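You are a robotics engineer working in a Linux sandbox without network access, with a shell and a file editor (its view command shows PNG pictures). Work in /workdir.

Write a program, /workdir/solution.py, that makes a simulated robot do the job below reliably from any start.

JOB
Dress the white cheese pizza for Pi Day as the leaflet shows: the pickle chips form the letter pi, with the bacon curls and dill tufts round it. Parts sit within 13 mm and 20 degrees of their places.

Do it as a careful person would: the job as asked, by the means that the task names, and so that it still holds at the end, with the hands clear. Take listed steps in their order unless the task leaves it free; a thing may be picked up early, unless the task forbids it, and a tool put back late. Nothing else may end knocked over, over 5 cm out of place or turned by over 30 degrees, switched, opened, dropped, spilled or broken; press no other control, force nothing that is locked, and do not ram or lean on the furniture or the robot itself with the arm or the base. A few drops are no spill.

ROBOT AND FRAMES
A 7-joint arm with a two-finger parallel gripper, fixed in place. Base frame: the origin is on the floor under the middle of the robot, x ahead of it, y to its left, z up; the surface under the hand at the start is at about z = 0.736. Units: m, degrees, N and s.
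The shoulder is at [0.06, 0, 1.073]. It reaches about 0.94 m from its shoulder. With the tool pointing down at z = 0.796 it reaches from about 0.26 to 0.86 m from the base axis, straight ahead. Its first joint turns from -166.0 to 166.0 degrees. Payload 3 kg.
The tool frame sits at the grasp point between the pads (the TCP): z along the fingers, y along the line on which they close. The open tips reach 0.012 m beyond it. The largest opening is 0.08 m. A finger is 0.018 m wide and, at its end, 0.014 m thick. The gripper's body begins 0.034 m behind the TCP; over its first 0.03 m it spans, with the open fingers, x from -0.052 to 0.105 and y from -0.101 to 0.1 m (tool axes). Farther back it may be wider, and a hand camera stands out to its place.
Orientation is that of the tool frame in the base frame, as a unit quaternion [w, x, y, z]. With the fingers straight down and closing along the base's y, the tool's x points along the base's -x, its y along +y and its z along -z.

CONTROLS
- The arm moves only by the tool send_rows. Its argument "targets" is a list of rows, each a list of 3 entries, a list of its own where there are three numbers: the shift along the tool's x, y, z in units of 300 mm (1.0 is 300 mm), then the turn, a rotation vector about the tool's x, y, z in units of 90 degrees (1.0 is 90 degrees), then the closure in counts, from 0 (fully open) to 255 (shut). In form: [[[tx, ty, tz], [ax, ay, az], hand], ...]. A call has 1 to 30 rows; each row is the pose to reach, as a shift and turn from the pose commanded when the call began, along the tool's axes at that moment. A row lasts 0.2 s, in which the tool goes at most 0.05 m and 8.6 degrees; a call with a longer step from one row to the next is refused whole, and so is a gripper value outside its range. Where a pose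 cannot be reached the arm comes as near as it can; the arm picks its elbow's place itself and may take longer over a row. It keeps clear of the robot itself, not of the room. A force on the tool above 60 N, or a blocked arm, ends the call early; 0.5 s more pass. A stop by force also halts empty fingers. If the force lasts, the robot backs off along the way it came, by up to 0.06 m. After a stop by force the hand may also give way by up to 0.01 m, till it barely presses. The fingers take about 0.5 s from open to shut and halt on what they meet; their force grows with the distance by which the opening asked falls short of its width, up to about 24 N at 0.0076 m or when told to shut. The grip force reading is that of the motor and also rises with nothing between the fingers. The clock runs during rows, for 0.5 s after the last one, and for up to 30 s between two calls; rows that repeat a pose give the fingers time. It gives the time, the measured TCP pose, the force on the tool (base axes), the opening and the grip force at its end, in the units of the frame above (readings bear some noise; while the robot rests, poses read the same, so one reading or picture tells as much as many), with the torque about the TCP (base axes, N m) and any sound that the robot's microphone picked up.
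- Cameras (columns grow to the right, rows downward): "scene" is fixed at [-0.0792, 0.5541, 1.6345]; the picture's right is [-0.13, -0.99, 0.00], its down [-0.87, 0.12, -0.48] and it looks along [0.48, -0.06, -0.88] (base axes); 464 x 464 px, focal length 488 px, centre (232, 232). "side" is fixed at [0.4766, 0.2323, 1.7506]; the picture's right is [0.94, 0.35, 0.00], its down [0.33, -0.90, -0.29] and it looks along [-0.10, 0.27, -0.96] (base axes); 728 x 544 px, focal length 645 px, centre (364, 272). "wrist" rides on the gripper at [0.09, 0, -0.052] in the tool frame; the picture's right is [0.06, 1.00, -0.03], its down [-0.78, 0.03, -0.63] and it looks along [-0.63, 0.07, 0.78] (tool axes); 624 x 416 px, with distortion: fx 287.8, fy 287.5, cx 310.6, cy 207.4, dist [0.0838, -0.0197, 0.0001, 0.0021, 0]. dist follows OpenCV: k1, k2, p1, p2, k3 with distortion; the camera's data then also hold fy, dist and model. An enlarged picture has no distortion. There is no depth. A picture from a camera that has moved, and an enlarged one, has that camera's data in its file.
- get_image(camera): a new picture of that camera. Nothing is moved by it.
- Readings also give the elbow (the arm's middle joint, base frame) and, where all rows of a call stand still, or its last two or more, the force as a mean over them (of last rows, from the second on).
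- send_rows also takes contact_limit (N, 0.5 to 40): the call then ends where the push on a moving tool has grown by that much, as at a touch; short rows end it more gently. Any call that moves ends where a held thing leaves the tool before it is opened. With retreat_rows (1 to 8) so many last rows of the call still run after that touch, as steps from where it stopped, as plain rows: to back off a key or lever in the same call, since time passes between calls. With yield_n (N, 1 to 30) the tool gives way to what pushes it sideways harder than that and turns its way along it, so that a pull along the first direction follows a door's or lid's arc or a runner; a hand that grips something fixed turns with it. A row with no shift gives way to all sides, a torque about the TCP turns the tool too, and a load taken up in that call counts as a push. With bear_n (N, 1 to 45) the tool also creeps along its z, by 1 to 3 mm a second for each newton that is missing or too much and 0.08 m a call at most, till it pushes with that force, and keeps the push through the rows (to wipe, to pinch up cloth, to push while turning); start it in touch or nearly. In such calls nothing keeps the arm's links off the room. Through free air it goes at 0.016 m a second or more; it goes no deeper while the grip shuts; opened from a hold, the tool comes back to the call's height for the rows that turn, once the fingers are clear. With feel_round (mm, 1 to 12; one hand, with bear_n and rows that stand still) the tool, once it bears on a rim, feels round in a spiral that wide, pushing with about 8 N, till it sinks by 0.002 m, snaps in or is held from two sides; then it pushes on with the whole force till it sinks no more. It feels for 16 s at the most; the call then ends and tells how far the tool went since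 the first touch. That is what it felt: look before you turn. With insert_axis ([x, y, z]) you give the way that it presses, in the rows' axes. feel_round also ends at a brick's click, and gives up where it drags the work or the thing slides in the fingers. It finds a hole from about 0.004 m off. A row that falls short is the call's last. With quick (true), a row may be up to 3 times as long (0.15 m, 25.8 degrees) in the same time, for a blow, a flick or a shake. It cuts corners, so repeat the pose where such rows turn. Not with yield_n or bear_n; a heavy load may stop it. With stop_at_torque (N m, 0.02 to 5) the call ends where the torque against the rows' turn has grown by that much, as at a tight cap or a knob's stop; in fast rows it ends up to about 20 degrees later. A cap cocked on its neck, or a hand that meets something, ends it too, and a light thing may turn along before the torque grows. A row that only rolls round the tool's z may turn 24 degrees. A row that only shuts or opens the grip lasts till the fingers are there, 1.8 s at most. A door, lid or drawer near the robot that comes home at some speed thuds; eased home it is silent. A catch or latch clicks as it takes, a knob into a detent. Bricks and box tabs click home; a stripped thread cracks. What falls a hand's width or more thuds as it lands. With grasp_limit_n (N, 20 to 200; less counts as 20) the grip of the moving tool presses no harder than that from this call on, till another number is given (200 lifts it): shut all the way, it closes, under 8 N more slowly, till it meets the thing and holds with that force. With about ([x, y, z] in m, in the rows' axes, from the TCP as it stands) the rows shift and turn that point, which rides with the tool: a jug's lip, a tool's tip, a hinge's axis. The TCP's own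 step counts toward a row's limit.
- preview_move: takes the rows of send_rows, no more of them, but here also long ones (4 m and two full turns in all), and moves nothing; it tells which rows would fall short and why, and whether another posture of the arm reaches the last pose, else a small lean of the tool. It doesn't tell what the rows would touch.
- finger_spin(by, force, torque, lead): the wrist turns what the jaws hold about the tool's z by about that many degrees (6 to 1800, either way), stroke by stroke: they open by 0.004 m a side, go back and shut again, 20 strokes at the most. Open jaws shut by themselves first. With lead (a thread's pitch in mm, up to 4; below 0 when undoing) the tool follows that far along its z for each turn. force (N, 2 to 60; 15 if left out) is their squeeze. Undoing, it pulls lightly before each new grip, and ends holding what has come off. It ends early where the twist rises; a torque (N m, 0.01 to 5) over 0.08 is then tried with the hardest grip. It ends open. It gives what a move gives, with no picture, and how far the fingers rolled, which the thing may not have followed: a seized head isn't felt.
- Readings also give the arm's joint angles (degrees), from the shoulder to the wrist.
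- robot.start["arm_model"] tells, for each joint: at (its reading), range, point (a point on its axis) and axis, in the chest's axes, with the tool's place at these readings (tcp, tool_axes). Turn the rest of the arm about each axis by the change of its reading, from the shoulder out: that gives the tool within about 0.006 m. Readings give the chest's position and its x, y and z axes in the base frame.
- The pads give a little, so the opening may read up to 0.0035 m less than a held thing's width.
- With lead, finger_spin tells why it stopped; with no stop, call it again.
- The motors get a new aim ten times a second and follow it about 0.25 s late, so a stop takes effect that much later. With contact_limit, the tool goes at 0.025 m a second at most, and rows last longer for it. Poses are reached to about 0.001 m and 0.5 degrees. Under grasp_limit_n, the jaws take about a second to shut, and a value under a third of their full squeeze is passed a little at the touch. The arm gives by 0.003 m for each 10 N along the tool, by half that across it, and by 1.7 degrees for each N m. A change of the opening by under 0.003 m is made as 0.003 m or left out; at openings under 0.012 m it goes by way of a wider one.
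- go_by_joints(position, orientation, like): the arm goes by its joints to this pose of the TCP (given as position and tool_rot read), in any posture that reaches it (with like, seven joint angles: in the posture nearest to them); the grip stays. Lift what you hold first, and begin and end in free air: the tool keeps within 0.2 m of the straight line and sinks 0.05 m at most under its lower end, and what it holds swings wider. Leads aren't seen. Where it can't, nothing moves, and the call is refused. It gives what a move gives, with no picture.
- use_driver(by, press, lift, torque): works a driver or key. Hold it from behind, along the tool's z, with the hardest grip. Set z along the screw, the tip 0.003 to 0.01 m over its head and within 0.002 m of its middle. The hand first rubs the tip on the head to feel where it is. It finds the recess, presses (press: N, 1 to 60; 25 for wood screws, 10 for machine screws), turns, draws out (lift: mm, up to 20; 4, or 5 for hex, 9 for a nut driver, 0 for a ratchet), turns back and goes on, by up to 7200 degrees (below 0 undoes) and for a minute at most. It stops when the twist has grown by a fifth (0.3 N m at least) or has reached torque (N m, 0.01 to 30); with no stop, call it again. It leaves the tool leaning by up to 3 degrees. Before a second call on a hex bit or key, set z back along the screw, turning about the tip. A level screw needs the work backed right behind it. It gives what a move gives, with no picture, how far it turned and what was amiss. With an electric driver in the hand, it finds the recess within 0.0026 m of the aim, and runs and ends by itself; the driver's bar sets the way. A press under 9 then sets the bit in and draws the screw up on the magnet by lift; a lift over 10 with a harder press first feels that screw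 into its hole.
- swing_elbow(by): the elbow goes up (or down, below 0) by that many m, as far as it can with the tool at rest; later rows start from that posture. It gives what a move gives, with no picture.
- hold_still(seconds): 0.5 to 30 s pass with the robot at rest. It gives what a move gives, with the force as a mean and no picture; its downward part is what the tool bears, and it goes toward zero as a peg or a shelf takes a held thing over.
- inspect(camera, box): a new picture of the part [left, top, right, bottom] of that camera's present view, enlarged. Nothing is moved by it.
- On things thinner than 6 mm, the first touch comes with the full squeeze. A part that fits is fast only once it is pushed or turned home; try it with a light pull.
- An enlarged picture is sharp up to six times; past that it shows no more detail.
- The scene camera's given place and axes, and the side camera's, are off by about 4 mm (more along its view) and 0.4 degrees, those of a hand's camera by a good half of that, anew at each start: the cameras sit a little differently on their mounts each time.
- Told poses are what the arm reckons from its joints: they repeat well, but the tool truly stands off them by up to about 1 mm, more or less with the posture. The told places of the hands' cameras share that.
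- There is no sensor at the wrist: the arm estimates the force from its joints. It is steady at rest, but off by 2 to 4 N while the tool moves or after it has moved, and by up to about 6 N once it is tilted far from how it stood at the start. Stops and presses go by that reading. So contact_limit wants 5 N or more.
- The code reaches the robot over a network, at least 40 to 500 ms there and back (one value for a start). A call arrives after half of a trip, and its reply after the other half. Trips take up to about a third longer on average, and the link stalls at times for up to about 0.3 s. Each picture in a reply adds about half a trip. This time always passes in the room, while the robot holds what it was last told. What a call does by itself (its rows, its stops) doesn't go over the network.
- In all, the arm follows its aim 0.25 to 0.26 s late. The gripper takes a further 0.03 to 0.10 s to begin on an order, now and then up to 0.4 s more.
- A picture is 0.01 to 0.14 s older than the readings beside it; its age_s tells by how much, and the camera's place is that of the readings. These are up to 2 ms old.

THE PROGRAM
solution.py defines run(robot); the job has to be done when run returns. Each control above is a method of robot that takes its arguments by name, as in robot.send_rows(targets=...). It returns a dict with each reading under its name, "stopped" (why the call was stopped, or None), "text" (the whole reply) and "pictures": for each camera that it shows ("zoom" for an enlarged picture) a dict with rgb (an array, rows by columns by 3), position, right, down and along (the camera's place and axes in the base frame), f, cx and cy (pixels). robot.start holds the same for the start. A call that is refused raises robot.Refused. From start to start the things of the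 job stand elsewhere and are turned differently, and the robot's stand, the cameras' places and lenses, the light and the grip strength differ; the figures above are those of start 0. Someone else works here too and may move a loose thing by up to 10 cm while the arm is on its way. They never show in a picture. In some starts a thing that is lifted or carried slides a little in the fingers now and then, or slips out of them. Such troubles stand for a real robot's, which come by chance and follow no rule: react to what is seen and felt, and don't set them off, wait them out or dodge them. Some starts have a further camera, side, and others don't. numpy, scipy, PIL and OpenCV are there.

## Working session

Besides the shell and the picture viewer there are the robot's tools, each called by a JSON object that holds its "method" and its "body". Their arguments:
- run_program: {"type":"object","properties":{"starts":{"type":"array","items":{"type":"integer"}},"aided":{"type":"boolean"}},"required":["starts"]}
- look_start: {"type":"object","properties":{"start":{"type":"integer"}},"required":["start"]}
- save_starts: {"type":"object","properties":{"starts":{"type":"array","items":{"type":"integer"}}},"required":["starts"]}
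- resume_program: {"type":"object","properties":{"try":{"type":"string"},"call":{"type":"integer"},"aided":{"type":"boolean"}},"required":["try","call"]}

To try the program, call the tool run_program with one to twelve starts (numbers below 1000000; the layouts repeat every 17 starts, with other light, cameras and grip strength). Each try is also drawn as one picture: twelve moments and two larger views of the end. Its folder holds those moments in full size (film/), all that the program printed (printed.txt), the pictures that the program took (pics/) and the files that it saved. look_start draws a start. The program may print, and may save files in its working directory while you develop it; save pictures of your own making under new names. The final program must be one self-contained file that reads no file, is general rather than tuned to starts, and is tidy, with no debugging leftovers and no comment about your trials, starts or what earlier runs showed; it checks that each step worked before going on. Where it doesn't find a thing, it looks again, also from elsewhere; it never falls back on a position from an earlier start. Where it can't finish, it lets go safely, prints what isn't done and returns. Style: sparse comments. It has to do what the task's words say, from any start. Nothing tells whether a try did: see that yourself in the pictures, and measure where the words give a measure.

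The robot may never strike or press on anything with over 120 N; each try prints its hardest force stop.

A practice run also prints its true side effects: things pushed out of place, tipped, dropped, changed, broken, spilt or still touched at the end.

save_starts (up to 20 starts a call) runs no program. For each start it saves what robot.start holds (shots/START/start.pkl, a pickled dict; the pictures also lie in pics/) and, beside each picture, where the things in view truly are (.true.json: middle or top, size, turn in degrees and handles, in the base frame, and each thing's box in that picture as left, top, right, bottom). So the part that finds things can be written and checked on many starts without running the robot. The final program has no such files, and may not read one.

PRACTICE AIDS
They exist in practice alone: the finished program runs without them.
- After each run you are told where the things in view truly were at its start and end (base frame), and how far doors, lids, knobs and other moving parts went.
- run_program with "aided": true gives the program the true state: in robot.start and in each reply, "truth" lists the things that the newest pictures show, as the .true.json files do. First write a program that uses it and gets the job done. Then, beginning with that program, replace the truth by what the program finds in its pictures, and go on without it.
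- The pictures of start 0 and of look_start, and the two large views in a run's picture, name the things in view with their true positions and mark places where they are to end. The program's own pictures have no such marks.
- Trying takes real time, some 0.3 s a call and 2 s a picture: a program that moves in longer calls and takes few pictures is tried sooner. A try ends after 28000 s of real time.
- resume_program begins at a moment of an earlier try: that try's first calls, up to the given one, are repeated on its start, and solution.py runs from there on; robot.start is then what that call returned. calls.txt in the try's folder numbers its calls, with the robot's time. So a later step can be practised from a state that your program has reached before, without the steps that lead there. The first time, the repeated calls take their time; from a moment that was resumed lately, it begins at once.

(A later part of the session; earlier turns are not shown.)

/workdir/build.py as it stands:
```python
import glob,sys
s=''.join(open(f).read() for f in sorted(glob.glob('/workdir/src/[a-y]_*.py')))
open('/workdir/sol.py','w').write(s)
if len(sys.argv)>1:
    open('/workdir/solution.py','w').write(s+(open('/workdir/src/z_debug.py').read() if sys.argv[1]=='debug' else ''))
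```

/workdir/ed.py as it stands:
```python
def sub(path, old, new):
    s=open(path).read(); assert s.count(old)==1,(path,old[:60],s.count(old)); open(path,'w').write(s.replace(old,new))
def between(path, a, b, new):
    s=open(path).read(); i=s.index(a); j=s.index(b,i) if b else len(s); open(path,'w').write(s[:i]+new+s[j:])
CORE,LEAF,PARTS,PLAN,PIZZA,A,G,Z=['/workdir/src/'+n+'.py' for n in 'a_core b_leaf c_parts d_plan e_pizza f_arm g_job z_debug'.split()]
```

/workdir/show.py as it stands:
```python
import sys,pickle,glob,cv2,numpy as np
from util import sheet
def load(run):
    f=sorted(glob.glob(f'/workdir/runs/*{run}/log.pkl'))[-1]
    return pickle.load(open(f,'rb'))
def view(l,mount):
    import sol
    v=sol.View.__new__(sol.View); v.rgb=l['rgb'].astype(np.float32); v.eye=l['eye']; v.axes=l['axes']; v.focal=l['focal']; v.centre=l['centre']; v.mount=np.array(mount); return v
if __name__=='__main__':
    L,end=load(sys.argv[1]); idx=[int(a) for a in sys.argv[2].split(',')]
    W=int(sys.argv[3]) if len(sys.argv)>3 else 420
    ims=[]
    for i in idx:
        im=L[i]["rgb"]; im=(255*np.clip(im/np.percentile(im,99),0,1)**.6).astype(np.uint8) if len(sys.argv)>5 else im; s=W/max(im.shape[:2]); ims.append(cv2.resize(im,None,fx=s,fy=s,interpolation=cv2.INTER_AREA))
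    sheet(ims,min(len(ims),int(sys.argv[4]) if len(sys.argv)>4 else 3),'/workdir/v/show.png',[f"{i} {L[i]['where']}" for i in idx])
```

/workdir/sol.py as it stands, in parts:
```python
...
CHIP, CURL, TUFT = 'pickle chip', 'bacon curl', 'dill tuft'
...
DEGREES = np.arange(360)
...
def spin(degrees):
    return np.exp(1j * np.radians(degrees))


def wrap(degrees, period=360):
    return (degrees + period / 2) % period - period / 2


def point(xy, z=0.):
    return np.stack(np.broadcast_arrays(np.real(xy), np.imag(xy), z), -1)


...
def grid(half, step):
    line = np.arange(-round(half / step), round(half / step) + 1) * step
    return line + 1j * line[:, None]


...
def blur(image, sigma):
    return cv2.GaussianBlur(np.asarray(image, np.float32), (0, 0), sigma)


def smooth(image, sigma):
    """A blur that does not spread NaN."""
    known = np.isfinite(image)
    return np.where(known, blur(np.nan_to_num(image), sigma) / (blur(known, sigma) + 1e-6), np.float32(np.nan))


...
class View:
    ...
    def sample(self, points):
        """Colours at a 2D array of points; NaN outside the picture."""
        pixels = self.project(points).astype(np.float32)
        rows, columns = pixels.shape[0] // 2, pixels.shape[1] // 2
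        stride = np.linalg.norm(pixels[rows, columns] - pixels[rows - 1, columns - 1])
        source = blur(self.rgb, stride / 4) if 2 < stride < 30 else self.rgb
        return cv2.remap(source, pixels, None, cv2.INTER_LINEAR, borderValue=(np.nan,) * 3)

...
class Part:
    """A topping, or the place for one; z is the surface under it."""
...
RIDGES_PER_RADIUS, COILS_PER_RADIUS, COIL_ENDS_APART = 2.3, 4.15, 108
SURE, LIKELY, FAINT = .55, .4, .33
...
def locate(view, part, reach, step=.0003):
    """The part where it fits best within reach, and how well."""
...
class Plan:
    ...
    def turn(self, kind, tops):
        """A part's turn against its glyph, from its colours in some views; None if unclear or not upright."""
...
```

{"method": "run_program", "body": {"starts": [73,74,75,76,77,78,79,80,81], "aided": true}}

```text
start 73: the program ran to its end; ended at 203 s after 104 calls; force stops 0; side effects: none; picture: runs/062_start73/film.png
truly, at the start (base frame, m): pickle chip middle [0.27, 0.586, 0.745], turned -28.0 degrees; pickle chip middle [0.215, 0.619, 0.745], turned -75.0 degrees; pickle chip middle [0.164, 0.652, 0.745], turned 164.0 degrees; pickle chip middle [0.116, 0.687, 0.745], turned -129.0 degrees; pickle chip middle [0.304, 0.64, 0.745], turned 110.0 degrees; pickle chip middle [0.252, 0.671, 0.745], turned -36.0 degrees; pickle chip middle [0.199, 0.704, 0.745], turned -13.0 degrees; pickle chip middle [0.148, 0.742, 0.745], turned 170.0 degrees; pickle chip middle [0.339, 0.692, 0.745], turned -131.0 degrees; pickle chip middle [0.288, 0.725, 0.745], turned 153.0 degrees; pickle chip middle [0.234, 0.756, 0.745], turned -32.0 degrees; pickle chip middle [0.182, 0.792, 0.745], turned -96.0 degrees; pickle chip middle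 [0.373, 0.742, 0.745], turned -160.0 degrees; bacon curl middle [0.665, 0.337, 0.747], turned -137.0 degrees; bacon curl middle [0.716, 0.375, 0.747], turned 151.0 degrees; bacon curl middle [0.785, 0.418, 0.747], turned -129.0 degrees
truly, at the end (base frame, m): pickle chip middle [0.27, 0.586, 0.745], turned -28.0 degrees; pickle chip middle [0.215, 0.619, 0.745], turned -75.0 degrees; pickle chip middle [0.164, 0.652, 0.745], turned 164.0 degrees; pickle chip middle [0.116, 0.687, 0.745], turned -129.0 degrees; pickle chip middle [0.304, 0.64, 0.745], turned 110.0 degrees; pickle chip middle [0.252, 0.671, 0.745], turned -36.0 degrees; pickle chip middle [0.199, 0.704, 0.745], turned -13.0 degrees; pickle chip middle [0.148, 0.742, 0.745], turned 170.0 degrees; pickle chip middle [0.339, 0.692, 0.745], turned -131.0 degrees; pickle chip middle [0.288, 0.725, 0.745], turned 153.0 degrees; pickle chip middle [0.234, 0.756, 0.745], turned -32.0 degrees; pickle chip middle [0.182, 0.792, 0.745], turned -96.0 degrees; pickle chip middle [0.373, 0.742, 0.745], turned -160.0 degrees; bacon curl middle [0.665, 0.337, 0.747], turned -137.0 degrees; bacon curl middle [0.715, 0.375, 0.747], turned 152.0 degrees; bacon curl middle [0.785, 0.417, 0.747], turned -129.0 degrees

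start 74: the program ran to its end; ended at 196 s after 106 calls; force stops 0; side effects: none; picture: runs/062_start74/film.png
truly, at the start (base frame, m): pickle chip middle [0.291, 0.514, 0.762], turned -56.0 degrees; pickle chip middle [0.261, 0.563, 0.762], turned -104.0 degrees; pickle chip middle [0.235, 0.612, 0.762], turned 136.0 degrees; pickle chip middle [0.212, 0.659, 0.762], turned -157.0 degrees; pickle chip middle [0.34, 0.542, 0.762], turned 81.0 degrees; pickle chip middle [0.313, 0.589, 0.762], turned -64.0 degrees; pickle chip middle [0.285, 0.637, 0.762], turned -42.0 degrees; pickle chip middle [0.261, 0.689, 0.762], turned 141.0 degrees; pickle chip middle [0.39, 0.568, 0.762], turned -160.0 degrees; pickle chip middle [0.364, 0.616, 0.762], turned 125.0 degrees; pickle chip middle [0.335, 0.664, 0.762], turned -61.0 degrees; pickle chip middle [0.309, 0.714, 0.762], turned -125.0 degrees; pickle chip middle [0.438, 0.593, 0.762], turned 172.0 degrees; bacon curl middle [0.606, 0.148, 0.765], turned -11.0 degrees; bacon curl middle [0.67, 0.201, 0.765], turned -141.0 degrees; bacon curl middle [0.687, 0.253, 0.765], turned -69.0 degrees
truly, at the end (base frame, m): pickle chip middle [0.291, 0.514, 0.762], turned -56.0 degrees; pickle chip middle [0.261, 0.563, 0.762], turned -104.0 degrees; pickle chip middle [0.235, 0.612, 0.762], turned 136.0 degrees; pickle chip middle [0.212, 0.659, 0.762], turned -157.0 degrees; pickle chip middle [0.34, 0.542, 0.762], turned 81.0 degrees; pickle chip middle [0.313, 0.589, 0.762], turned -64.0 degrees; pickle chip middle [0.285, 0.637, 0.762], turned -42.0 degrees; pickle chip middle [0.261, 0.689, 0.762], turned 141.0 degrees; pickle chip middle [0.39, 0.568, 0.762], turned -160.0 degrees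; pickle chip middle [0.364, 0.616, 0.762], turned 125.0 degrees; pickle chip middle [0.335, 0.664, 0.762], turned -61.0 degrees; pickle chip middle [0.309, 0.714, 0.762], turned -125.0 degrees; pickle chip middle [0.438, 0.593, 0.762], turned 172.0 degrees; bacon curl middle [0.606, 0.149, 0.765], turned -12.0 degrees; bacon curl middle [0.67, 0.2, 0.765], turned -142.0 degrees; bacon curl middle [0.688, 0.252, 0.765], turned -69.0 degrees

start 75: the program ran to its end; ended at 161 s after 88 calls; force stops 0; side effects: none; picture: runs/062_start75/film.png
truly, at the start (base frame, m): pickle chip middle [0.184, 0.595, 0.749], turned -35.0 degrees; pickle chip middle [0.138, 0.629, 0.749], turned -82.0 degrees; pickle chip middle [0.096, 0.664, 0.749], turned 157.0 degrees; pickle chip middle [0.058, 0.7, 0.749], turned -136.0 degrees; pickle chip middle [0.219, 0.639, 0.749], turned 103.0 degrees; pickle chip middle [0.177, 0.672, 0.749], turned -43.0 degrees; pickle chip middle [0.133, 0.707, 0.749], turned -20.0 degrees; pickle chip middle [0.092, 0.746, 0.749], turned 163.0 degrees; pickle chip middle [0.256, 0.681, 0.749], turned -138.0 degrees; pickle chip middle [0.214, 0.716, 0.749], turned 147.0 degrees; pickle chip middle [0.17, 0.749, 0.749], turned -39.0 degrees; pickle chip middle [0.127, 0.786, 0.749], turned -103.0 degrees; pickle chip middle [0.291, 0.722, 0.749], turned -166.0 degrees; bacon curl middle [0.698, 0.306, 0.752], turned -141.0 degrees; bacon curl middle [0.717, 0.363, 0.752], turned 51.0 degrees; bacon curl middle [0.74, 0.417, 0.752], turned 155.0 degrees
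truly, at the end (base frame, m): pickle chip middle [0.184, 0.595, 0.749], turned -35.0 degrees; pickle chip middle [0.138, 0.629, 0.749], turned -82.0 degrees; pickle chip middle [0.096, 0.664, 0.749], turned 157.0 degrees; pickle chip middle [0.058, 0.7, 0.749], turned -136.0 degrees; pickle chip middle [0.219, 0.639, 0.749], turned 103.0 degrees; pickle chip middle [0.177, 0.672, 0.749], turned -43.0 degrees; pickle chip middle [0.133, 0.707, 0.749], turned -20.0 degrees; pickle chip middle [0.092, 0.746, 0.749], turned 163.0 degrees; pickle chip middle [0.256, 0.681, 0.749], turned -138.0 degrees; pickle chip middle [0.214, 0.716, 0.749], turned 147.0 degrees; pickle chip middle [0.17, 0.749, 0.749], turned -39.0 degrees; pickle chip middle [0.127, 0.786, 0.749], turned -103.0 degrees; pickle chip middle [0.291, 0.722, 0.749], turned -166.0 degrees; bacon curl middle [0.698, 0.305, 0.752], turned -141.0 degrees; bacon curl middle [0.717, 0.364, 0.752], turned 51.0 degrees; bacon curl middle [0.74, 0.417, 0.752], turned 155.0 degrees

start 76: the program ran to its end; ended at 212 s after 106 calls; force stops 0; side effects: none; picture: runs/062_start76/film.png
truly, at the start (base frame, m): pickle chip middle [0.184, 0.565, 0.752], turned -41.0 degrees; pickle chip middle [0.144, 0.603, 0.752], turned -88.0 degrees; pickle chip middle [0.107, 0.64, 0.752], turned 152.0 degrees; pickle chip middle [0.074, 0.678, 0.752], turned -142.0 degrees; pickle chip middle [0.222, 0.604, 0.752], turned 97.0 degrees; pickle chip middle [0.185, 0.639, 0.752], turned -49.0 degrees; pickle chip middle [0.147, 0.677, 0.752], turned -26.0 degrees; pickle chip middle [0.111, 0.718, 0.752], turned 157.0 degrees; pickle chip middle [0.261, 0.64, 0.752], turned -144.0 degrees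; pickle chip middle [0.225, 0.678, 0.752], turned 141.0 degrees; pickle chip middle [0.185, 0.714, 0.752], turned -45.0 degrees; pickle chip middle [0.148, 0.753, 0.752], turned -109.0 degrees; pickle chip middle [0.298, 0.676, 0.752], turned -172.0 degrees; bacon curl middle [0.614, 0.254, 0.755], turned 72.0 degrees; bacon curl middle [0.641, 0.339, 0.755], turned -106.0 degrees; bacon curl middle [0.68, 0.383, 0.755], turned 45.0 degrees
truly, at the end (base frame, m): pickle chip middle [0.184, 0.566, 0.752], turned -41.0 degrees; pickle chip middle [0.144, 0.603, 0.752], turned -88.0 degrees; pickle chip middle [0.108, 0.641, 0.752], turned 152.0 degrees; pickle chip middle [0.074, 0.679, 0.752], turned -142.0 degrees; pickle chip middle [0.222, 0.605, 0.752], turned 97.0 degrees; pickle chip middle [0.185, 0.64, 0.752], turned -49.0 degrees; pickle chip middle [0.147, 0.677, 0.752], turned -26.0 degrees; pickle chip middle [0.111, 0.719, 0.752], turned 157.0 degrees; pickle chip middle [0.261, 0.641, 0.752], turned -144.0 degrees; pickle chip middle [0.225, 0.678, 0.752], turned 141.0 degrees; pickle chip middle [0.185, 0.714, 0.752], turned -45.0 degrees; pickle chip middle [0.149, 0.754, 0.752], turned -109.0 degrees; pickle chip middle [0.298, 0.676, 0.752], turned -172.0 degrees; bacon curl middle [0.613, 0.254, 0.755], turned 72.0 degrees; bacon curl middle [0.64, 0.338, 0.755], turned -106.0 degrees; bacon curl middle [0.68, 0.384, 0.755], turned 45.0 degrees

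start 77: the program ran to its end; ended at 199 s after 106 calls; force stops 0; side effects: none; picture: runs/062_start77/film.png
truly, at the start (base frame, m): pickle chip middle [0.283, 0.511, 0.751], turned -41.0 degrees; pickle chip middle [0.243, 0.55, 0.751], turned -89.0 degrees; pickle chip middle [0.207, 0.588, 0.751], turned 151.0 degrees; pickle chip middle [0.173, 0.628, 0.751], turned -142.0 degrees; pickle chip middle [0.323, 0.55, 0.751], turned 96.0 degrees; pickle chip middle [0.285, 0.586, 0.751], turned -49.0 degrees; pickle chip middle [0.247, 0.625, 0.751], turned -27.0 degrees; pickle chip middle [0.212, 0.668, 0.751], turned 156.0 degrees; pickle chip middle [0.363, 0.586, 0.751], turned -145.0 degrees; pickle chip middle [0.327, 0.625, 0.751], turned 140.0 degrees; pickle chip middle [0.287, 0.663, 0.751], turned -46.0 degrees; pickle chip middle [0.25, 0.703, 0.751], turned -110.0 degrees; pickle chip middle [0.402, 0.622, 0.751], turned -173.0 degrees; bacon curl middle [0.751, 0.191, 0.753], turned 19.0 degrees; bacon curl middle [0.778, 0.285, 0.753], turned 137.0 degrees; bacon curl middle [0.773, 0.324, 0.753], turned -8.0 degrees
truly, at the end (base frame, m): pickle chip middle [0.284, 0.511, 0.751], turned -41.0 degrees; pickle chip middle [0.243, 0.55, 0.751], turned -89.0 degrees; pickle chip middle [0.207, 0.588, 0.751], turned 151.0 degrees; pickle chip middle [0.173, 0.628, 0.751], turned -142.0 degrees; pickle chip middle [0.323, 0.55, 0.751], turned 96.0 degrees; pickle chip middle [0.285, 0.586, 0.751], turned -49.0 degrees; pickle chip middle [0.247, 0.625, 0.751], turned -27.0 degrees; pickle chip middle [0.212, 0.668, 0.751], turned 156.0 degrees; pickle chip middle [0.363, 0.586, 0.751], turned -145.0 degrees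; pickle chip middle [0.327, 0.625, 0.751], turned 140.0 degrees; pickle chip middle [0.287, 0.663, 0.751], turned -46.0 degrees; pickle chip middle [0.25, 0.703, 0.751], turned -110.0 degrees; pickle chip middle [0.402, 0.622, 0.751], turned -173.0 degrees; bacon curl middle [0.75, 0.192, 0.753], turned 19.0 degrees; bacon curl middle [0.777, 0.286, 0.753], turned 138.0 degrees; bacon curl middle [0.774, 0.325, 0.753], turned -7.0 degrees

start 78: the program ran to its end; ended at 198 s after 106 calls; force stops 0; side effects: none; picture: runs/062_start78/film.png
truly, at the start (base frame, m): pickle chip middle [0.339, 0.561, 0.754], turned -55.0 degrees; pickle chip middle [0.309, 0.608, 0.754], turned -103.0 degrees; pickle chip middle [0.282, 0.655, 0.754], turned 137.0 degrees; pickle chip middle [0.259, 0.702, 0.754], turned -156.0 degrees; pickle chip middle [0.387, 0.589, 0.754], turned 83.0 degrees; pickle chip middle [0.359, 0.634, 0.754], turned -63.0 degrees; pickle chip middle [0.331, 0.682, 0.754], turned -41.0 degrees; pickle chip middle [0.306, 0.732, 0.754], turned 143.0 degrees; pickle chip middle [0.436, 0.616, 0.754], turned -159.0 degrees; pickle chip middle [0.409, 0.662, 0.754], turned 126.0 degrees; pickle chip middle [0.379, 0.709, 0.754], turned -59.0 degrees; pickle chip middle [0.353, 0.757, 0.754], turned -124.0 degrees; pickle chip middle [0.482, 0.641, 0.754], turned 173.0 degrees; bacon curl middle [0.757, 0.202, 0.757], turned -110.0 degrees; bacon curl middle [0.8, 0.239, 0.757], turned -158.0 degrees; bacon curl middle [0.851, 0.315, 0.757], turned -118.0 degrees
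truly, at the end (base frame, m): pickle chip middle [0.339, 0.561, 0.754], turned -55.0 degrees; pickle chip middle [0.309, 0.608, 0.754], turned -103.0 degrees; pickle chip middle [0.282, 0.655, 0.754], turned 137.0 degrees; pickle chip middle [0.259, 0.702, 0.754], turned -156.0 degrees; pickle chip middle [0.387, 0.589, 0.754], turned 83.0 degrees; pickle chip middle [0.359, 0.634, 0.754], turned -63.0 degrees; pickle chip middle [0.331, 0.682, 0.754], turned -41.0 degrees; pickle chip middle [0.306, 0.732, 0.754], turned 143.0 degrees; pickle chip middle [0.436, 0.616, 0.754], turned -159.0 degrees; pickle chip middle [0.409, 0.662, 0.754], turned 126.0 degrees; pickle chip middle [0.379, 0.709, 0.754], turned -59.0 degrees; pickle chip middle [0.353, 0.757, 0.754], turned -124.0 degrees; pickle chip middle [0.482, 0.641, 0.754], turned 173.0 degrees; bacon curl middle [0.758, 0.202, 0.757], turned -110.0 degrees; bacon curl middle [0.799, 0.238, 0.757], turned -158.0 degrees; bacon curl middle [0.851, 0.313, 0.757], turned -117.0 degrees

start 79: the program ran to its end; ended at 228 s after 106 calls; force stops 0; side effects: none; picture: runs/062_start79/film.png
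truly, at the start (base frame, m): pickle chip middle [0.211, 0.597, 0.746], turned -43.0 degrees; pickle chip middle [0.169, 0.64, 0.746], turned -90.0 degrees; pickle chip middle [0.131, 0.682, 0.746], turned 149.0 degrees; pickle chip middle [0.096, 0.724, 0.746], turned -144.0 degrees; pickle chip middle [0.254, 0.638, 0.746], turned 95.0 degrees; pickle chip middle [0.215, 0.678, 0.746], turned -51.0 degrees; pickle chip middle [0.175, 0.72, 0.746], turned -28.0 degrees; pickle chip middle [0.138, 0.766, 0.746], turned 155.0 degrees; pickle chip middle [0.297, 0.676, 0.746], turned -146.0 degrees; pickle chip middle [0.26, 0.718, 0.746], turned 139.0 degrees; pickle chip middle [0.218, 0.759, 0.746], turned -47.0 degrees; pickle chip middle [0.18, 0.803, 0.746], turned -111.0 degrees; pickle chip middle [0.34, 0.713, 0.746], turned -175.0 degrees; bacon curl middle [0.649, 0.306, 0.749], turned -69.0 degrees; bacon curl middle [0.674, 0.362, 0.749], turned -95.0 degrees; bacon curl middle [0.718, 0.372, 0.749], turned 15.0 degrees
truly, at the end (base frame, m): pickle chip middle [0.211, 0.597, 0.746], turned -43.0 degrees; pickle chip middle [0.169, 0.64, 0.746], turned -90.0 degrees; pickle chip middle [0.131, 0.682, 0.746], turned 149.0 degrees; pickle chip middle [0.096, 0.724, 0.746], turned -144.0 degrees; pickle chip middle [0.254, 0.638, 0.746], turned 95.0 degrees; pickle chip middle [0.215, 0.678, 0.746], turned -51.0 degrees; pickle chip middle [0.175, 0.72, 0.746], turned -28.0 degrees; pickle chip middle [0.138, 0.766, 0.746], turned 155.0 degrees; pickle chip middle [0.297, 0.676, 0.746], turned -146.0 degrees; pickle chip middle [0.26, 0.718, 0.746], turned 139.0 degrees; pickle chip middle [0.219, 0.759, 0.746], turned -47.0 degrees; pickle chip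 middle [0.18, 0.803, 0.746], turned -111.0 degrees; pickle chip middle [0.34, 0.713, 0.746], turned -175.0 degrees; bacon curl middle [0.649, 0.306, 0.749], turned -70.0 degrees; bacon curl middle [0.675, 0.362, 0.749], turned -95.0 degrees; bacon curl middle [0.718, 0.372, 0.749], turned 15.0 degrees

start 80: the program ran to its end; ended at 212 s after 110 calls; force stops 0; side effects: none; picture: runs/062_start80/film.png
truly, at the start (base frame, m): pickle chip middle [0.239, 0.605, 0.759], turned -38.0 degrees; pickle chip middle [0.194, 0.643, 0.759], turned -85.0 degrees; pickle chip middle [0.153, 0.682, 0.759], turned 154.0 degrees; pickle chip middle [0.115, 0.721, 0.759], turned -139.0 degrees; pickle chip middle [0.278, 0.649, 0.759], turned 100.0 degrees; pickle chip middle [0.236, 0.685, 0.759], turned -46.0 degrees; pickle chip middle [0.193, 0.723, 0.759], turned -23.0 degrees; pickle chip middle [0.153, 0.766, 0.759], turned 160.0 degrees; pickle chip middle [0.318, 0.69, 0.759], turned -141.0 degrees; pickle chip middle [0.277, 0.728, 0.759], turned 143.0 degrees; pickle chip middle [0.233, 0.765, 0.759], turned -42.0 degrees; pickle chip middle [0.191, 0.805, 0.759], turned -106.0 degrees; pickle chip middle [0.356, 0.73, 0.759], turned -170.0 degrees; bacon curl middle [0.593, 0.309, 0.762], turned 74.0 degrees; bacon curl middle [0.631, 0.324, 0.762], turned 92.0 degrees; bacon curl middle [0.669, 0.346, 0.762], turned -32.0 degrees
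truly, at the end (base frame, m): pickle chip middle [0.238, 0.606, 0.759], turned -38.0 degrees; pickle chip middle [0.194, 0.644, 0.759], turned -85.0 degrees; pickle chip middle [0.153, 0.683, 0.759], turned 154.0 degrees; pickle chip middle [0.115, 0.722, 0.759], turned -139.0 degrees; pickle chip middle [0.277, 0.649, 0.759], turned 100.0 degrees; pickle chip middle [0.236, 0.685, 0.759], turned -46.0 degrees; pickle chip middle [0.193, 0.724, 0.759], turned -23.0 degrees; pickle chip middle [0.153, 0.766, 0.759], turned 160.0 degrees; pickle chip middle [0.318, 0.69, 0.759], turned -141.0 degrees; pickle chip middle [0.277, 0.729, 0.759], turned 143.0 degrees; pickle chip middle [0.233, 0.766, 0.759], turned -42.0 degrees; pickle chip middle [0.191, 0.806, 0.759], turned -106.0 degrees; pickle chip middle [0.356, 0.73, 0.759], turned -170.0 degrees; bacon curl middle [0.592, 0.308, 0.762], turned 73.0 degrees; bacon curl middle [0.631, 0.326, 0.762], turned 92.0 degrees; bacon curl middle [0.67, 0.346, 0.762], turned -30.0 degrees

start 81: the program ran to its end; ended at 195 s after 106 calls; force stops 0; side effects: none; picture: runs/062_start81/film.png
truly, at the start (base frame, m): pickle chip middle [0.293, 0.513, 0.747], turned -50.0 degrees; pickle chip middle [0.259, 0.558, 0.747], turned -98.0 degrees; pickle chip middle [0.229, 0.603, 0.747], turned 142.0 degrees; pickle chip middle [0.201, 0.648, 0.747], turned -151.0 degrees; pickle chip middle [0.339, 0.546, 0.747], turned 87.0 degrees; pickle chip middle [0.307, 0.589, 0.747], turned -58.0 degrees; pickle chip middle [0.275, 0.634, 0.747], turned -36.0 degrees; pickle chip middle [0.246, 0.682, 0.747], turned 147.0 degrees; pickle chip middle [0.385, 0.576, 0.747], turned -154.0 degrees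; pickle chip middle [0.355, 0.621, 0.747], turned 131.0 degrees; pickle chip middle [0.321, 0.665, 0.747], turned -55.0 degrees; pickle chip middle [0.29, 0.711, 0.747], turned -119.0 degrees; pickle chip middle [0.43, 0.606, 0.747], turned 178.0 degrees; bacon curl middle [0.64, 0.197, 0.75], turned 118.0 degrees; bacon curl middle [0.695, 0.235, 0.75], turned -31.0 degrees; bacon curl middle [0.728, 0.28, 0.75], turned -136.0 degrees
truly, at the end (base frame, m): pickle chip middle [0.293, 0.513, 0.747], turned -50.0 degrees; pickle chip middle [0.259, 0.558, 0.747], turned -98.0 degrees; pickle chip middle [0.229, 0.603, 0.747], turned 142.0 degrees; pickle chip middle [0.201, 0.648, 0.747], turned -151.0 degrees; pickle chip middle [0.339, 0.546, 0.747], turned 87.0 degrees; pickle chip middle [0.307, 0.589, 0.747], turned -58.0 degrees; pickle chip middle [0.275, 0.634, 0.747], turned -36.0 degrees; pickle chip middle [0.246, 0.682, 0.747], turned 147.0 degrees; pickle chip middle [0.385, 0.576, 0.747], turned -154.0 degrees; pickle chip middle [0.355, 0.621, 0.747], turned 131.0 degrees; pickle chip middle [0.321, 0.665, 0.747], turned -55.0 degrees; pickle chip middle [0.29, 0.711, 0.747], turned -119.0 degrees; pickle chip middle [0.43, 0.606, 0.747], turned 178.0 degrees; bacon curl middle [0.639, 0.198, 0.75], turned 117.0 degrees; bacon curl middle [0.696, 0.234, 0.75], turned -30.0 degrees; bacon curl middle [0.728, 0.279, 0.75], turned -136.0 degrees
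```

```bash
cd /workdir && for d in runs/062_*; do echo $d $(grep "^X" $d/trace.txt); done
```

```text
runs/062_start73 X full 0.0/29 r11.4 X 5 0 19.1: 21.2/13 21.2/12 21.2/12 20.8/11 X 87 0 19.1: 20.8/12 20.8/12 20.8/11 20.8/10 X 140 -18 19.1: 20.8/11 20.8/12 20.8/11 20.8/10
runs/062_start74 X full 0.0/43 r11.7 X 5 0 19.6: 22.0/15>21.4/13 21.5/13 21.4/13 21.3/12 X 87 0 19.6: 22.2/15 22.1/14 21.8/14 21.7/15 X 140 0 19.6: 22.0/15 22.2/15 21.9/15 21.8/15
runs/062_start75 X full 0.0/17 r11.0 X 5 0 18.4: 21.1/11 21.1/12 21.1/12 21.1/11 X 87 0 18.4: 21.1/11 21.1/11 21.1/11 21.1/12
runs/062_start76 X full 0.0/41 r10.5 X 5 0 17.6: 19.8/15 19.8/15 19.8/15 19.5/16 X 87 0 17.6: 20.5/10>19.5/16 19.8/15>19.5/17 19.5/16 19.5/16 X 140 0 17.6: 19.5/15 19.5/15 20.0/13>19.2/16 19.5/15
runs/062_start77 X full 0.0/12 r10.3 X 5 0 17.3: 20.2/11 20.2/9 20.2/10 20.2/9 X 87 0 17.3: 20.2/10 20.2/9 20.2/11 20.2/10 X 140 0 17.3: 19.8/10 19.8/9 19.8/9 19.8/9
runs/062_start78 X full 0.0/23 r11.4 X 5 0 19.1: 22.6/13 22.6/13 22.4/15 22.5/13 X 87 0 19.1: 22.6/12 22.6/12 22.6/12 22.4/15 X 140 -23 19.1: 22.4/13 22.4/13 22.4/12 22.4/13
runs/062_start79 X full 0.0/26 r10.8 X 5 0 18.2: 21.0/13 21.0/13 21.0/13 20.8/15 X 87 0 18.2: 21.0/13 21.0/13 21.0/13 20.8/14 X 140 0 18.2: 20.8/13 21.0/11 20.8/12 20.8/12
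runs/062_start80 X full 0.0/44 r10.3 X 5 0 17.3: 19.3/12 19.3/11 19.1/12 19.1/12 X 87 0 17.3: 19.1/13 19.1/9 19.1/10 18.9/12 X 140 0 17.3: 19.1/12 19.3/10 19.1/12 19.1/12
runs/062_start81 X full 0.0/24 r11.5 X 5 0 19.3: 22.1/11 22.1/12 21.8/12 21.8/13 X 87 0 19.3: 21.6/9 21.8/9 21.6/8 21.8/9 X 140 0 19.3: 21.8/11 22.1/11 21.8/11 21.8/12
```

```bash
cd /workdir && python build.py debug; grep -n -A28 "^def coil_evidence" src/c_parts.py; grep -n -A12 "^def clear_peak" src/c_parts.py; sed -n '/def turn_evidence/,$p' src/d_plan.py; sed -n '/    def examine/,/def pizza_stayed/p' src/g_job.py | tail -18; python tr.py 056_start73 | grep "curl .57" | cut -c1-150
```

```text
118:def coil_evidence(colours):
119-    """For each degree, how well a curl's spiral ends there."""
120-    spots = grid(.9, .02)
121-    red = np.log(colours(grid(1.2, .02))[..., 0] + 4)
122-    detail = np.nan_to_num(smooth(red, 1) - smooth(red, 6))
123-    spiral = spin(360 * COILS_PER_RADIUS * (1.02 - abs(spots))) * np.sign(-spots) * (abs(abs(spots) - .57) < .25)
124-    fits = fftconvolve(detail / (blur(abs(detail), 6) + .01), spiral, 'valid') / abs(spiral).sum()
125-    best = abs(fits).argmax()
126-    middle, fit = grid(.3, .02).flat[best], fits.flat[best]
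127-    outer, inner = (ndimage.gaussian_filter1d(np.nan_to_num(tones(colours(middle + polar(radii)).mean(1))), span, order=1, mode='wrap')
128-                    for radii, span in ((np.linspace(.88, 1.06, 12), 2), (np.linspace(.17, .3, 8), 6)))
129-    fall = -(outer[1] + .5 * outer[2]) * np.roll(np.hypot(inner[0], inner[1]), COIL_ENDS_APART)
130-    fall *= np.maximum((np.sign(fit) * spin(-DEGREES)).real, 0) ** 8
131-    return fall * abs(fit) / (fall.max() + 1e-9)
132-
133-
134-def fringe(colours, contrast):
135-    """Angular spectrum of a part's ragged rim, taken round its own middle."""
136-    rays = polar(np.linspace(.56, 1.44, 45))
137-    middle = 0
138-    for _ in range(3):
139-        shade = smooth(np.tensordot(contrast, tones(colours(middle + rays)), 1), .7)
140-        body = np.median(np.nan_to_num(shade[:, :6]))
141-        shade = np.nan_to_num(shade, nan=body)
142-        ground = ndimage.median_filter(np.median(shade[:, -6:], 1), 15, mode='wrap')[:, None]
143-        ink = (shade - ground) / np.maximum(body - ground, .2)
144-        rim = .02 * np.clip((ink[:, 8:-6] - .25) / .2, 0, 1).sum(1)
145-        clear = ndimage.minimum_filter1d(body - ground[:, 0], 31, mode='wrap') > .5 * np.median(body - ground)
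146-        if clear.any():
167:def clear_peak(evidence, lead, rival):
168-    """The turn with most evidence, if it leads all other turns and a rival value by a factor."""
169-    apart = abs(wrap(np.arange(len(evidence)) - evidence.argmax(), len(evidence)))
170-    return float(evidence.argmax()) if evidence.max() > lead * max(evidence[apart > 15].max(), rival) else None
171-
172-
173-def complexion(view, part):
174-    """Logarithmic colours of a part's core, rim and near side."""
175-    spots = grid(1, .1)
176-    top = view.sample(point(part.xy + part.radius * spots, part.z + .7 * part.height))
177-    near = -np.sign(view.slant(part.middle)) * spin(40 * spots.real)
178-    side = view.sample(point(part.xy + .9 * part.radius * near, part.z + part.height * (.45 + .15 * spots.imag)))
179-    return np.log(4 + np.array([top[abs(spots) < .35].mean(0), top[abs(abs(spots) - .55) < .15].mean(0), side.mean((0, 1))]))
    def turn_evidence(self, kind, colours):
        """How well a part fits its glyph and the glyph's mirror image, for each degree of turn."""
        if kind == CHIP:
            return np.outer([1, 0], np.roll(ridge_evidence(colours), -self.ridges))
        if kind == CURL:
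            return np.roll([coil_evidence(colours), coil_evidence(lambda spots: colours(spots.conj()))], -self.notch, 1)
        return np.fft.irfft(fringe(colours, (-.3, -1, .8)) * [self.fringe.conj(), self.fringe], 360) * 180

    def turn(self, kind, tops):
        """A part's turn against its glyph, from its colours in some views; None if unclear or not upright."""
        if kind == TUFT and self.first_tuft:
            fits = needle_evidence(tops[-1], self.first_tuft)
            return clear_peak(fits, 1.2, .38)
        evidence = [self.turn_evidence(kind, top) for top in tops]
        for top, (upright, mirrored) in zip(tops, evidence) if kind != CHIP else ():
            if upright.max() > max(.56 if kind == TUFT else .46, mirrored.max() + .1):
                if kind == TUFT and upright.max() > .6:
                    self.first_tuft = lambda spots: top(spots * spin(upright.argmax()))
                return float(upright.argmax())
        if kind != CHIP and len(tops) < 3:
            return None
        upright, mirrored = sum(evidence)
        return clear_peak(upright, 1.15, mirrored.max())
                self.stand_back(part.xy, .24, .27, side)
                views.append(self.arm.look_round(part.xy, part.z, .04))
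        poses = [self.arm.facing(part.middle, part.middle + .17 * UP, bearing(part.xy) + side, off_axis)
                 for side, off_axis in ((45, 14), (90, 14), (135, 14), (175, 14), (165, 32))]
        poses.sort(key=lambda at: (-min(self.arm.room(at), .015), abs(at[3] - self.arm.pose[3])))
        for at in poses[:1] + [at for at in poses[1:] if self.arm.room(at) > 0]:
            self.arm.go(at)
            views.append(self.arm.look_round(part.xy, part.z, .036))
            seen, fit = locate(views[-1], part, .012)
            if fit < LIKELY:
                return False
            part.xy = seen.xy
            part.turn = self.turn_of(part, views)
            if part.turn is not None:
                break
        return True

    def pizza_stayed(self, view, xy):
examine  <curl .575,.496 t345> @494s V115:.79/2
C curl .575,.495 t17 > .578,.499 c3.6 y178>146 @518s V125:.75/2 f16.9 V126:.30/15 V128:.77/1
```

```bash
cd /workdir && cp sol.py sol_old.py && python - <<'E'
from ed import *
between(PARTS,"def coil_evidence","    outer, inner =",'''def spiral_fit(colours):
    """The middle of a curl's spiral, and its fit, whose phase tells the turn."""
    spots = grid(.9, .02)
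    red = np.log(colours(grid(1.2, .02))[..., 0] + 4)
    detail = np.nan_to_num(smooth(red, 1) - smooth(red, 6))
    spiral = spin(360 * COILS_PER_RADIUS * (1.02 - abs(spots))) * np.sign(-spots) * (abs(abs(spots) - .57) < .25)
    fits = fftconvolve(detail / (blur(abs(detail), 6) + .01), spiral, 'valid') / abs(spiral).sum()
    best = abs(fits).argmax()
    return grid(.3, .02).flat[best], fits.flat[best]


def coil_evidence(seen):
    """For each degree, how well a curl's spiral ends there; the curl may be a little oval."""
    rounded = [lambda spots, dent=dent: seen(spots * (1 - abs(dent)) - dent * spots.conj())
               for dent in (0, *np.outer((.025, .05), spin(DEGREES[::45])).flat)]
    colours = max(rounded, key=lambda colours: abs(spiral_fit(colours)[1]))
    middle, fit = spiral_fit(colours)
''')
E
python build.py; cat > t49.py <<'E'
import sys,glob,time,numpy as np,pickle
import sol,sol_old
from sol import *
from show import load,view
from multiprocessing import Pool
def one(f):
    r=f.split('/')[1]; L,e=load(r); out=[]; n=0
    for i,l in enumerate(L):
        p=l['loc'].get('part')
        if l['where']!='examine' or p['kind']!=CURL or not l['truth']: continue
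        n+=1
        if n>45: break
        part=Part(CURL,p['xy'],p['z'],p['radius']); v=view(l,e['mount']); s,fit=locate(v,part,.012)
        T=[t for t in l['truth'] if 'curl' in t['name'] and abs(complex(*t['centre'][:2])-s.xy)<.008]
        if fit<LIKELY or not T: continue
        top=lambda q: v.sample(point(s.xy+part.radius*q,part.z+.9*part.height)); row=[]
        for m in (sol_old,sol):
            u=m.coil_evidence(top); w=m.coil_evidence(lambda q: top(q.conj())); row+=[wrap(u.argmax()-T[0]['yaw']),u.max(),w.max()]
        out.append((r,i,*row))
    return out
if __name__=='__main__':
    F=sorted(sum((glob.glob(f'runs/{a}*/log.pkl') for a in sys.argv[1:]),[]))
    R=sum(Pool(3).map(one,F),[]); pickle.dump(R,open('coil.pkl','wb'))
    A=np.array([r[2:] for r in R],float); dent=np.array([r[0] in ('056_start73','049_start67','033_start35','033_start40') for r in R])
    zero=np.degrees(np.angle(spin(A[~dent,0]).mean())); print(len(R),dent.sum(),zero)
    for name,k in (('old',0),('new',3)):
        err=abs(wrap(A[:,k]-zero)); ok=A[:,k+1]>np.maximum(.46,A[:,k+2]+.1)
        for nm,m in (('round',~dent),('dent',dent)):
            print(name,nm,'accepted',(ok&m).sum(),'of',m.sum(),'err pct',np.percentile(err[ok&m],[50,90,99,100]).round(),'>8:',(err[ok&m]>8).sum(),'unaccepted>8',(err[~ok&m]>8).sum(),'mirror max',A[m,k+2].max().round(2))
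        print([(R[i][0][-2:],R[i][1],int(err[i]),round(float(A[i,k+1]),2)) for i in np.nonzero(ok&(err>8))[0]][:14])
E
time python t49.py 033 040 041 042 044 049 056
```

```text
747 179 108.96159166312367
old round accepted 568 of 568 err pct [ 1.  2.  4. 27.] >8: 2 unaccepted>8 0 mirror max 0.49
old dent accepted 84 of 179 err pct [ 1.  1.  7. 30.] >8: 1 unaccepted>8 86 mirror max 0.49
[('60', 177, 25, 0.68), ('60', 190, 27, 0.69), ('73', 115, 30, 0.58)]
new round accepted 568 of 568 err pct [ 1.  2.  3. 27.] >8: 2 unaccepted>8 0 mirror max 0.51
new dent accepted 152 of 179 err pct [  1.  94. 125. 127.] >8: 21 unaccepted>8 24 mirror max 0.53
[('60', 177, 25, 0.68), ('60', 190, 27, 0.69), ('73', 116, 120, 0.67), ('73', 117, 121, 0.66), ('73', 118, 118, 0.66), ('73', 119, 124, 0.67), ('73', 142, 124, 0.66), ('73', 143, 125, 0.68), ('73', 144, 124, 0.68), ('73', 145, 124, 0.69), ('73', 149, 88, 0.67), ('73', 150, 123, 0.68), ('73', 151, 123, 0.67), ('73', 152, 127, 0.68)]
real	0m43.380s
user	1m17.613s
sys	0m5.204s
```

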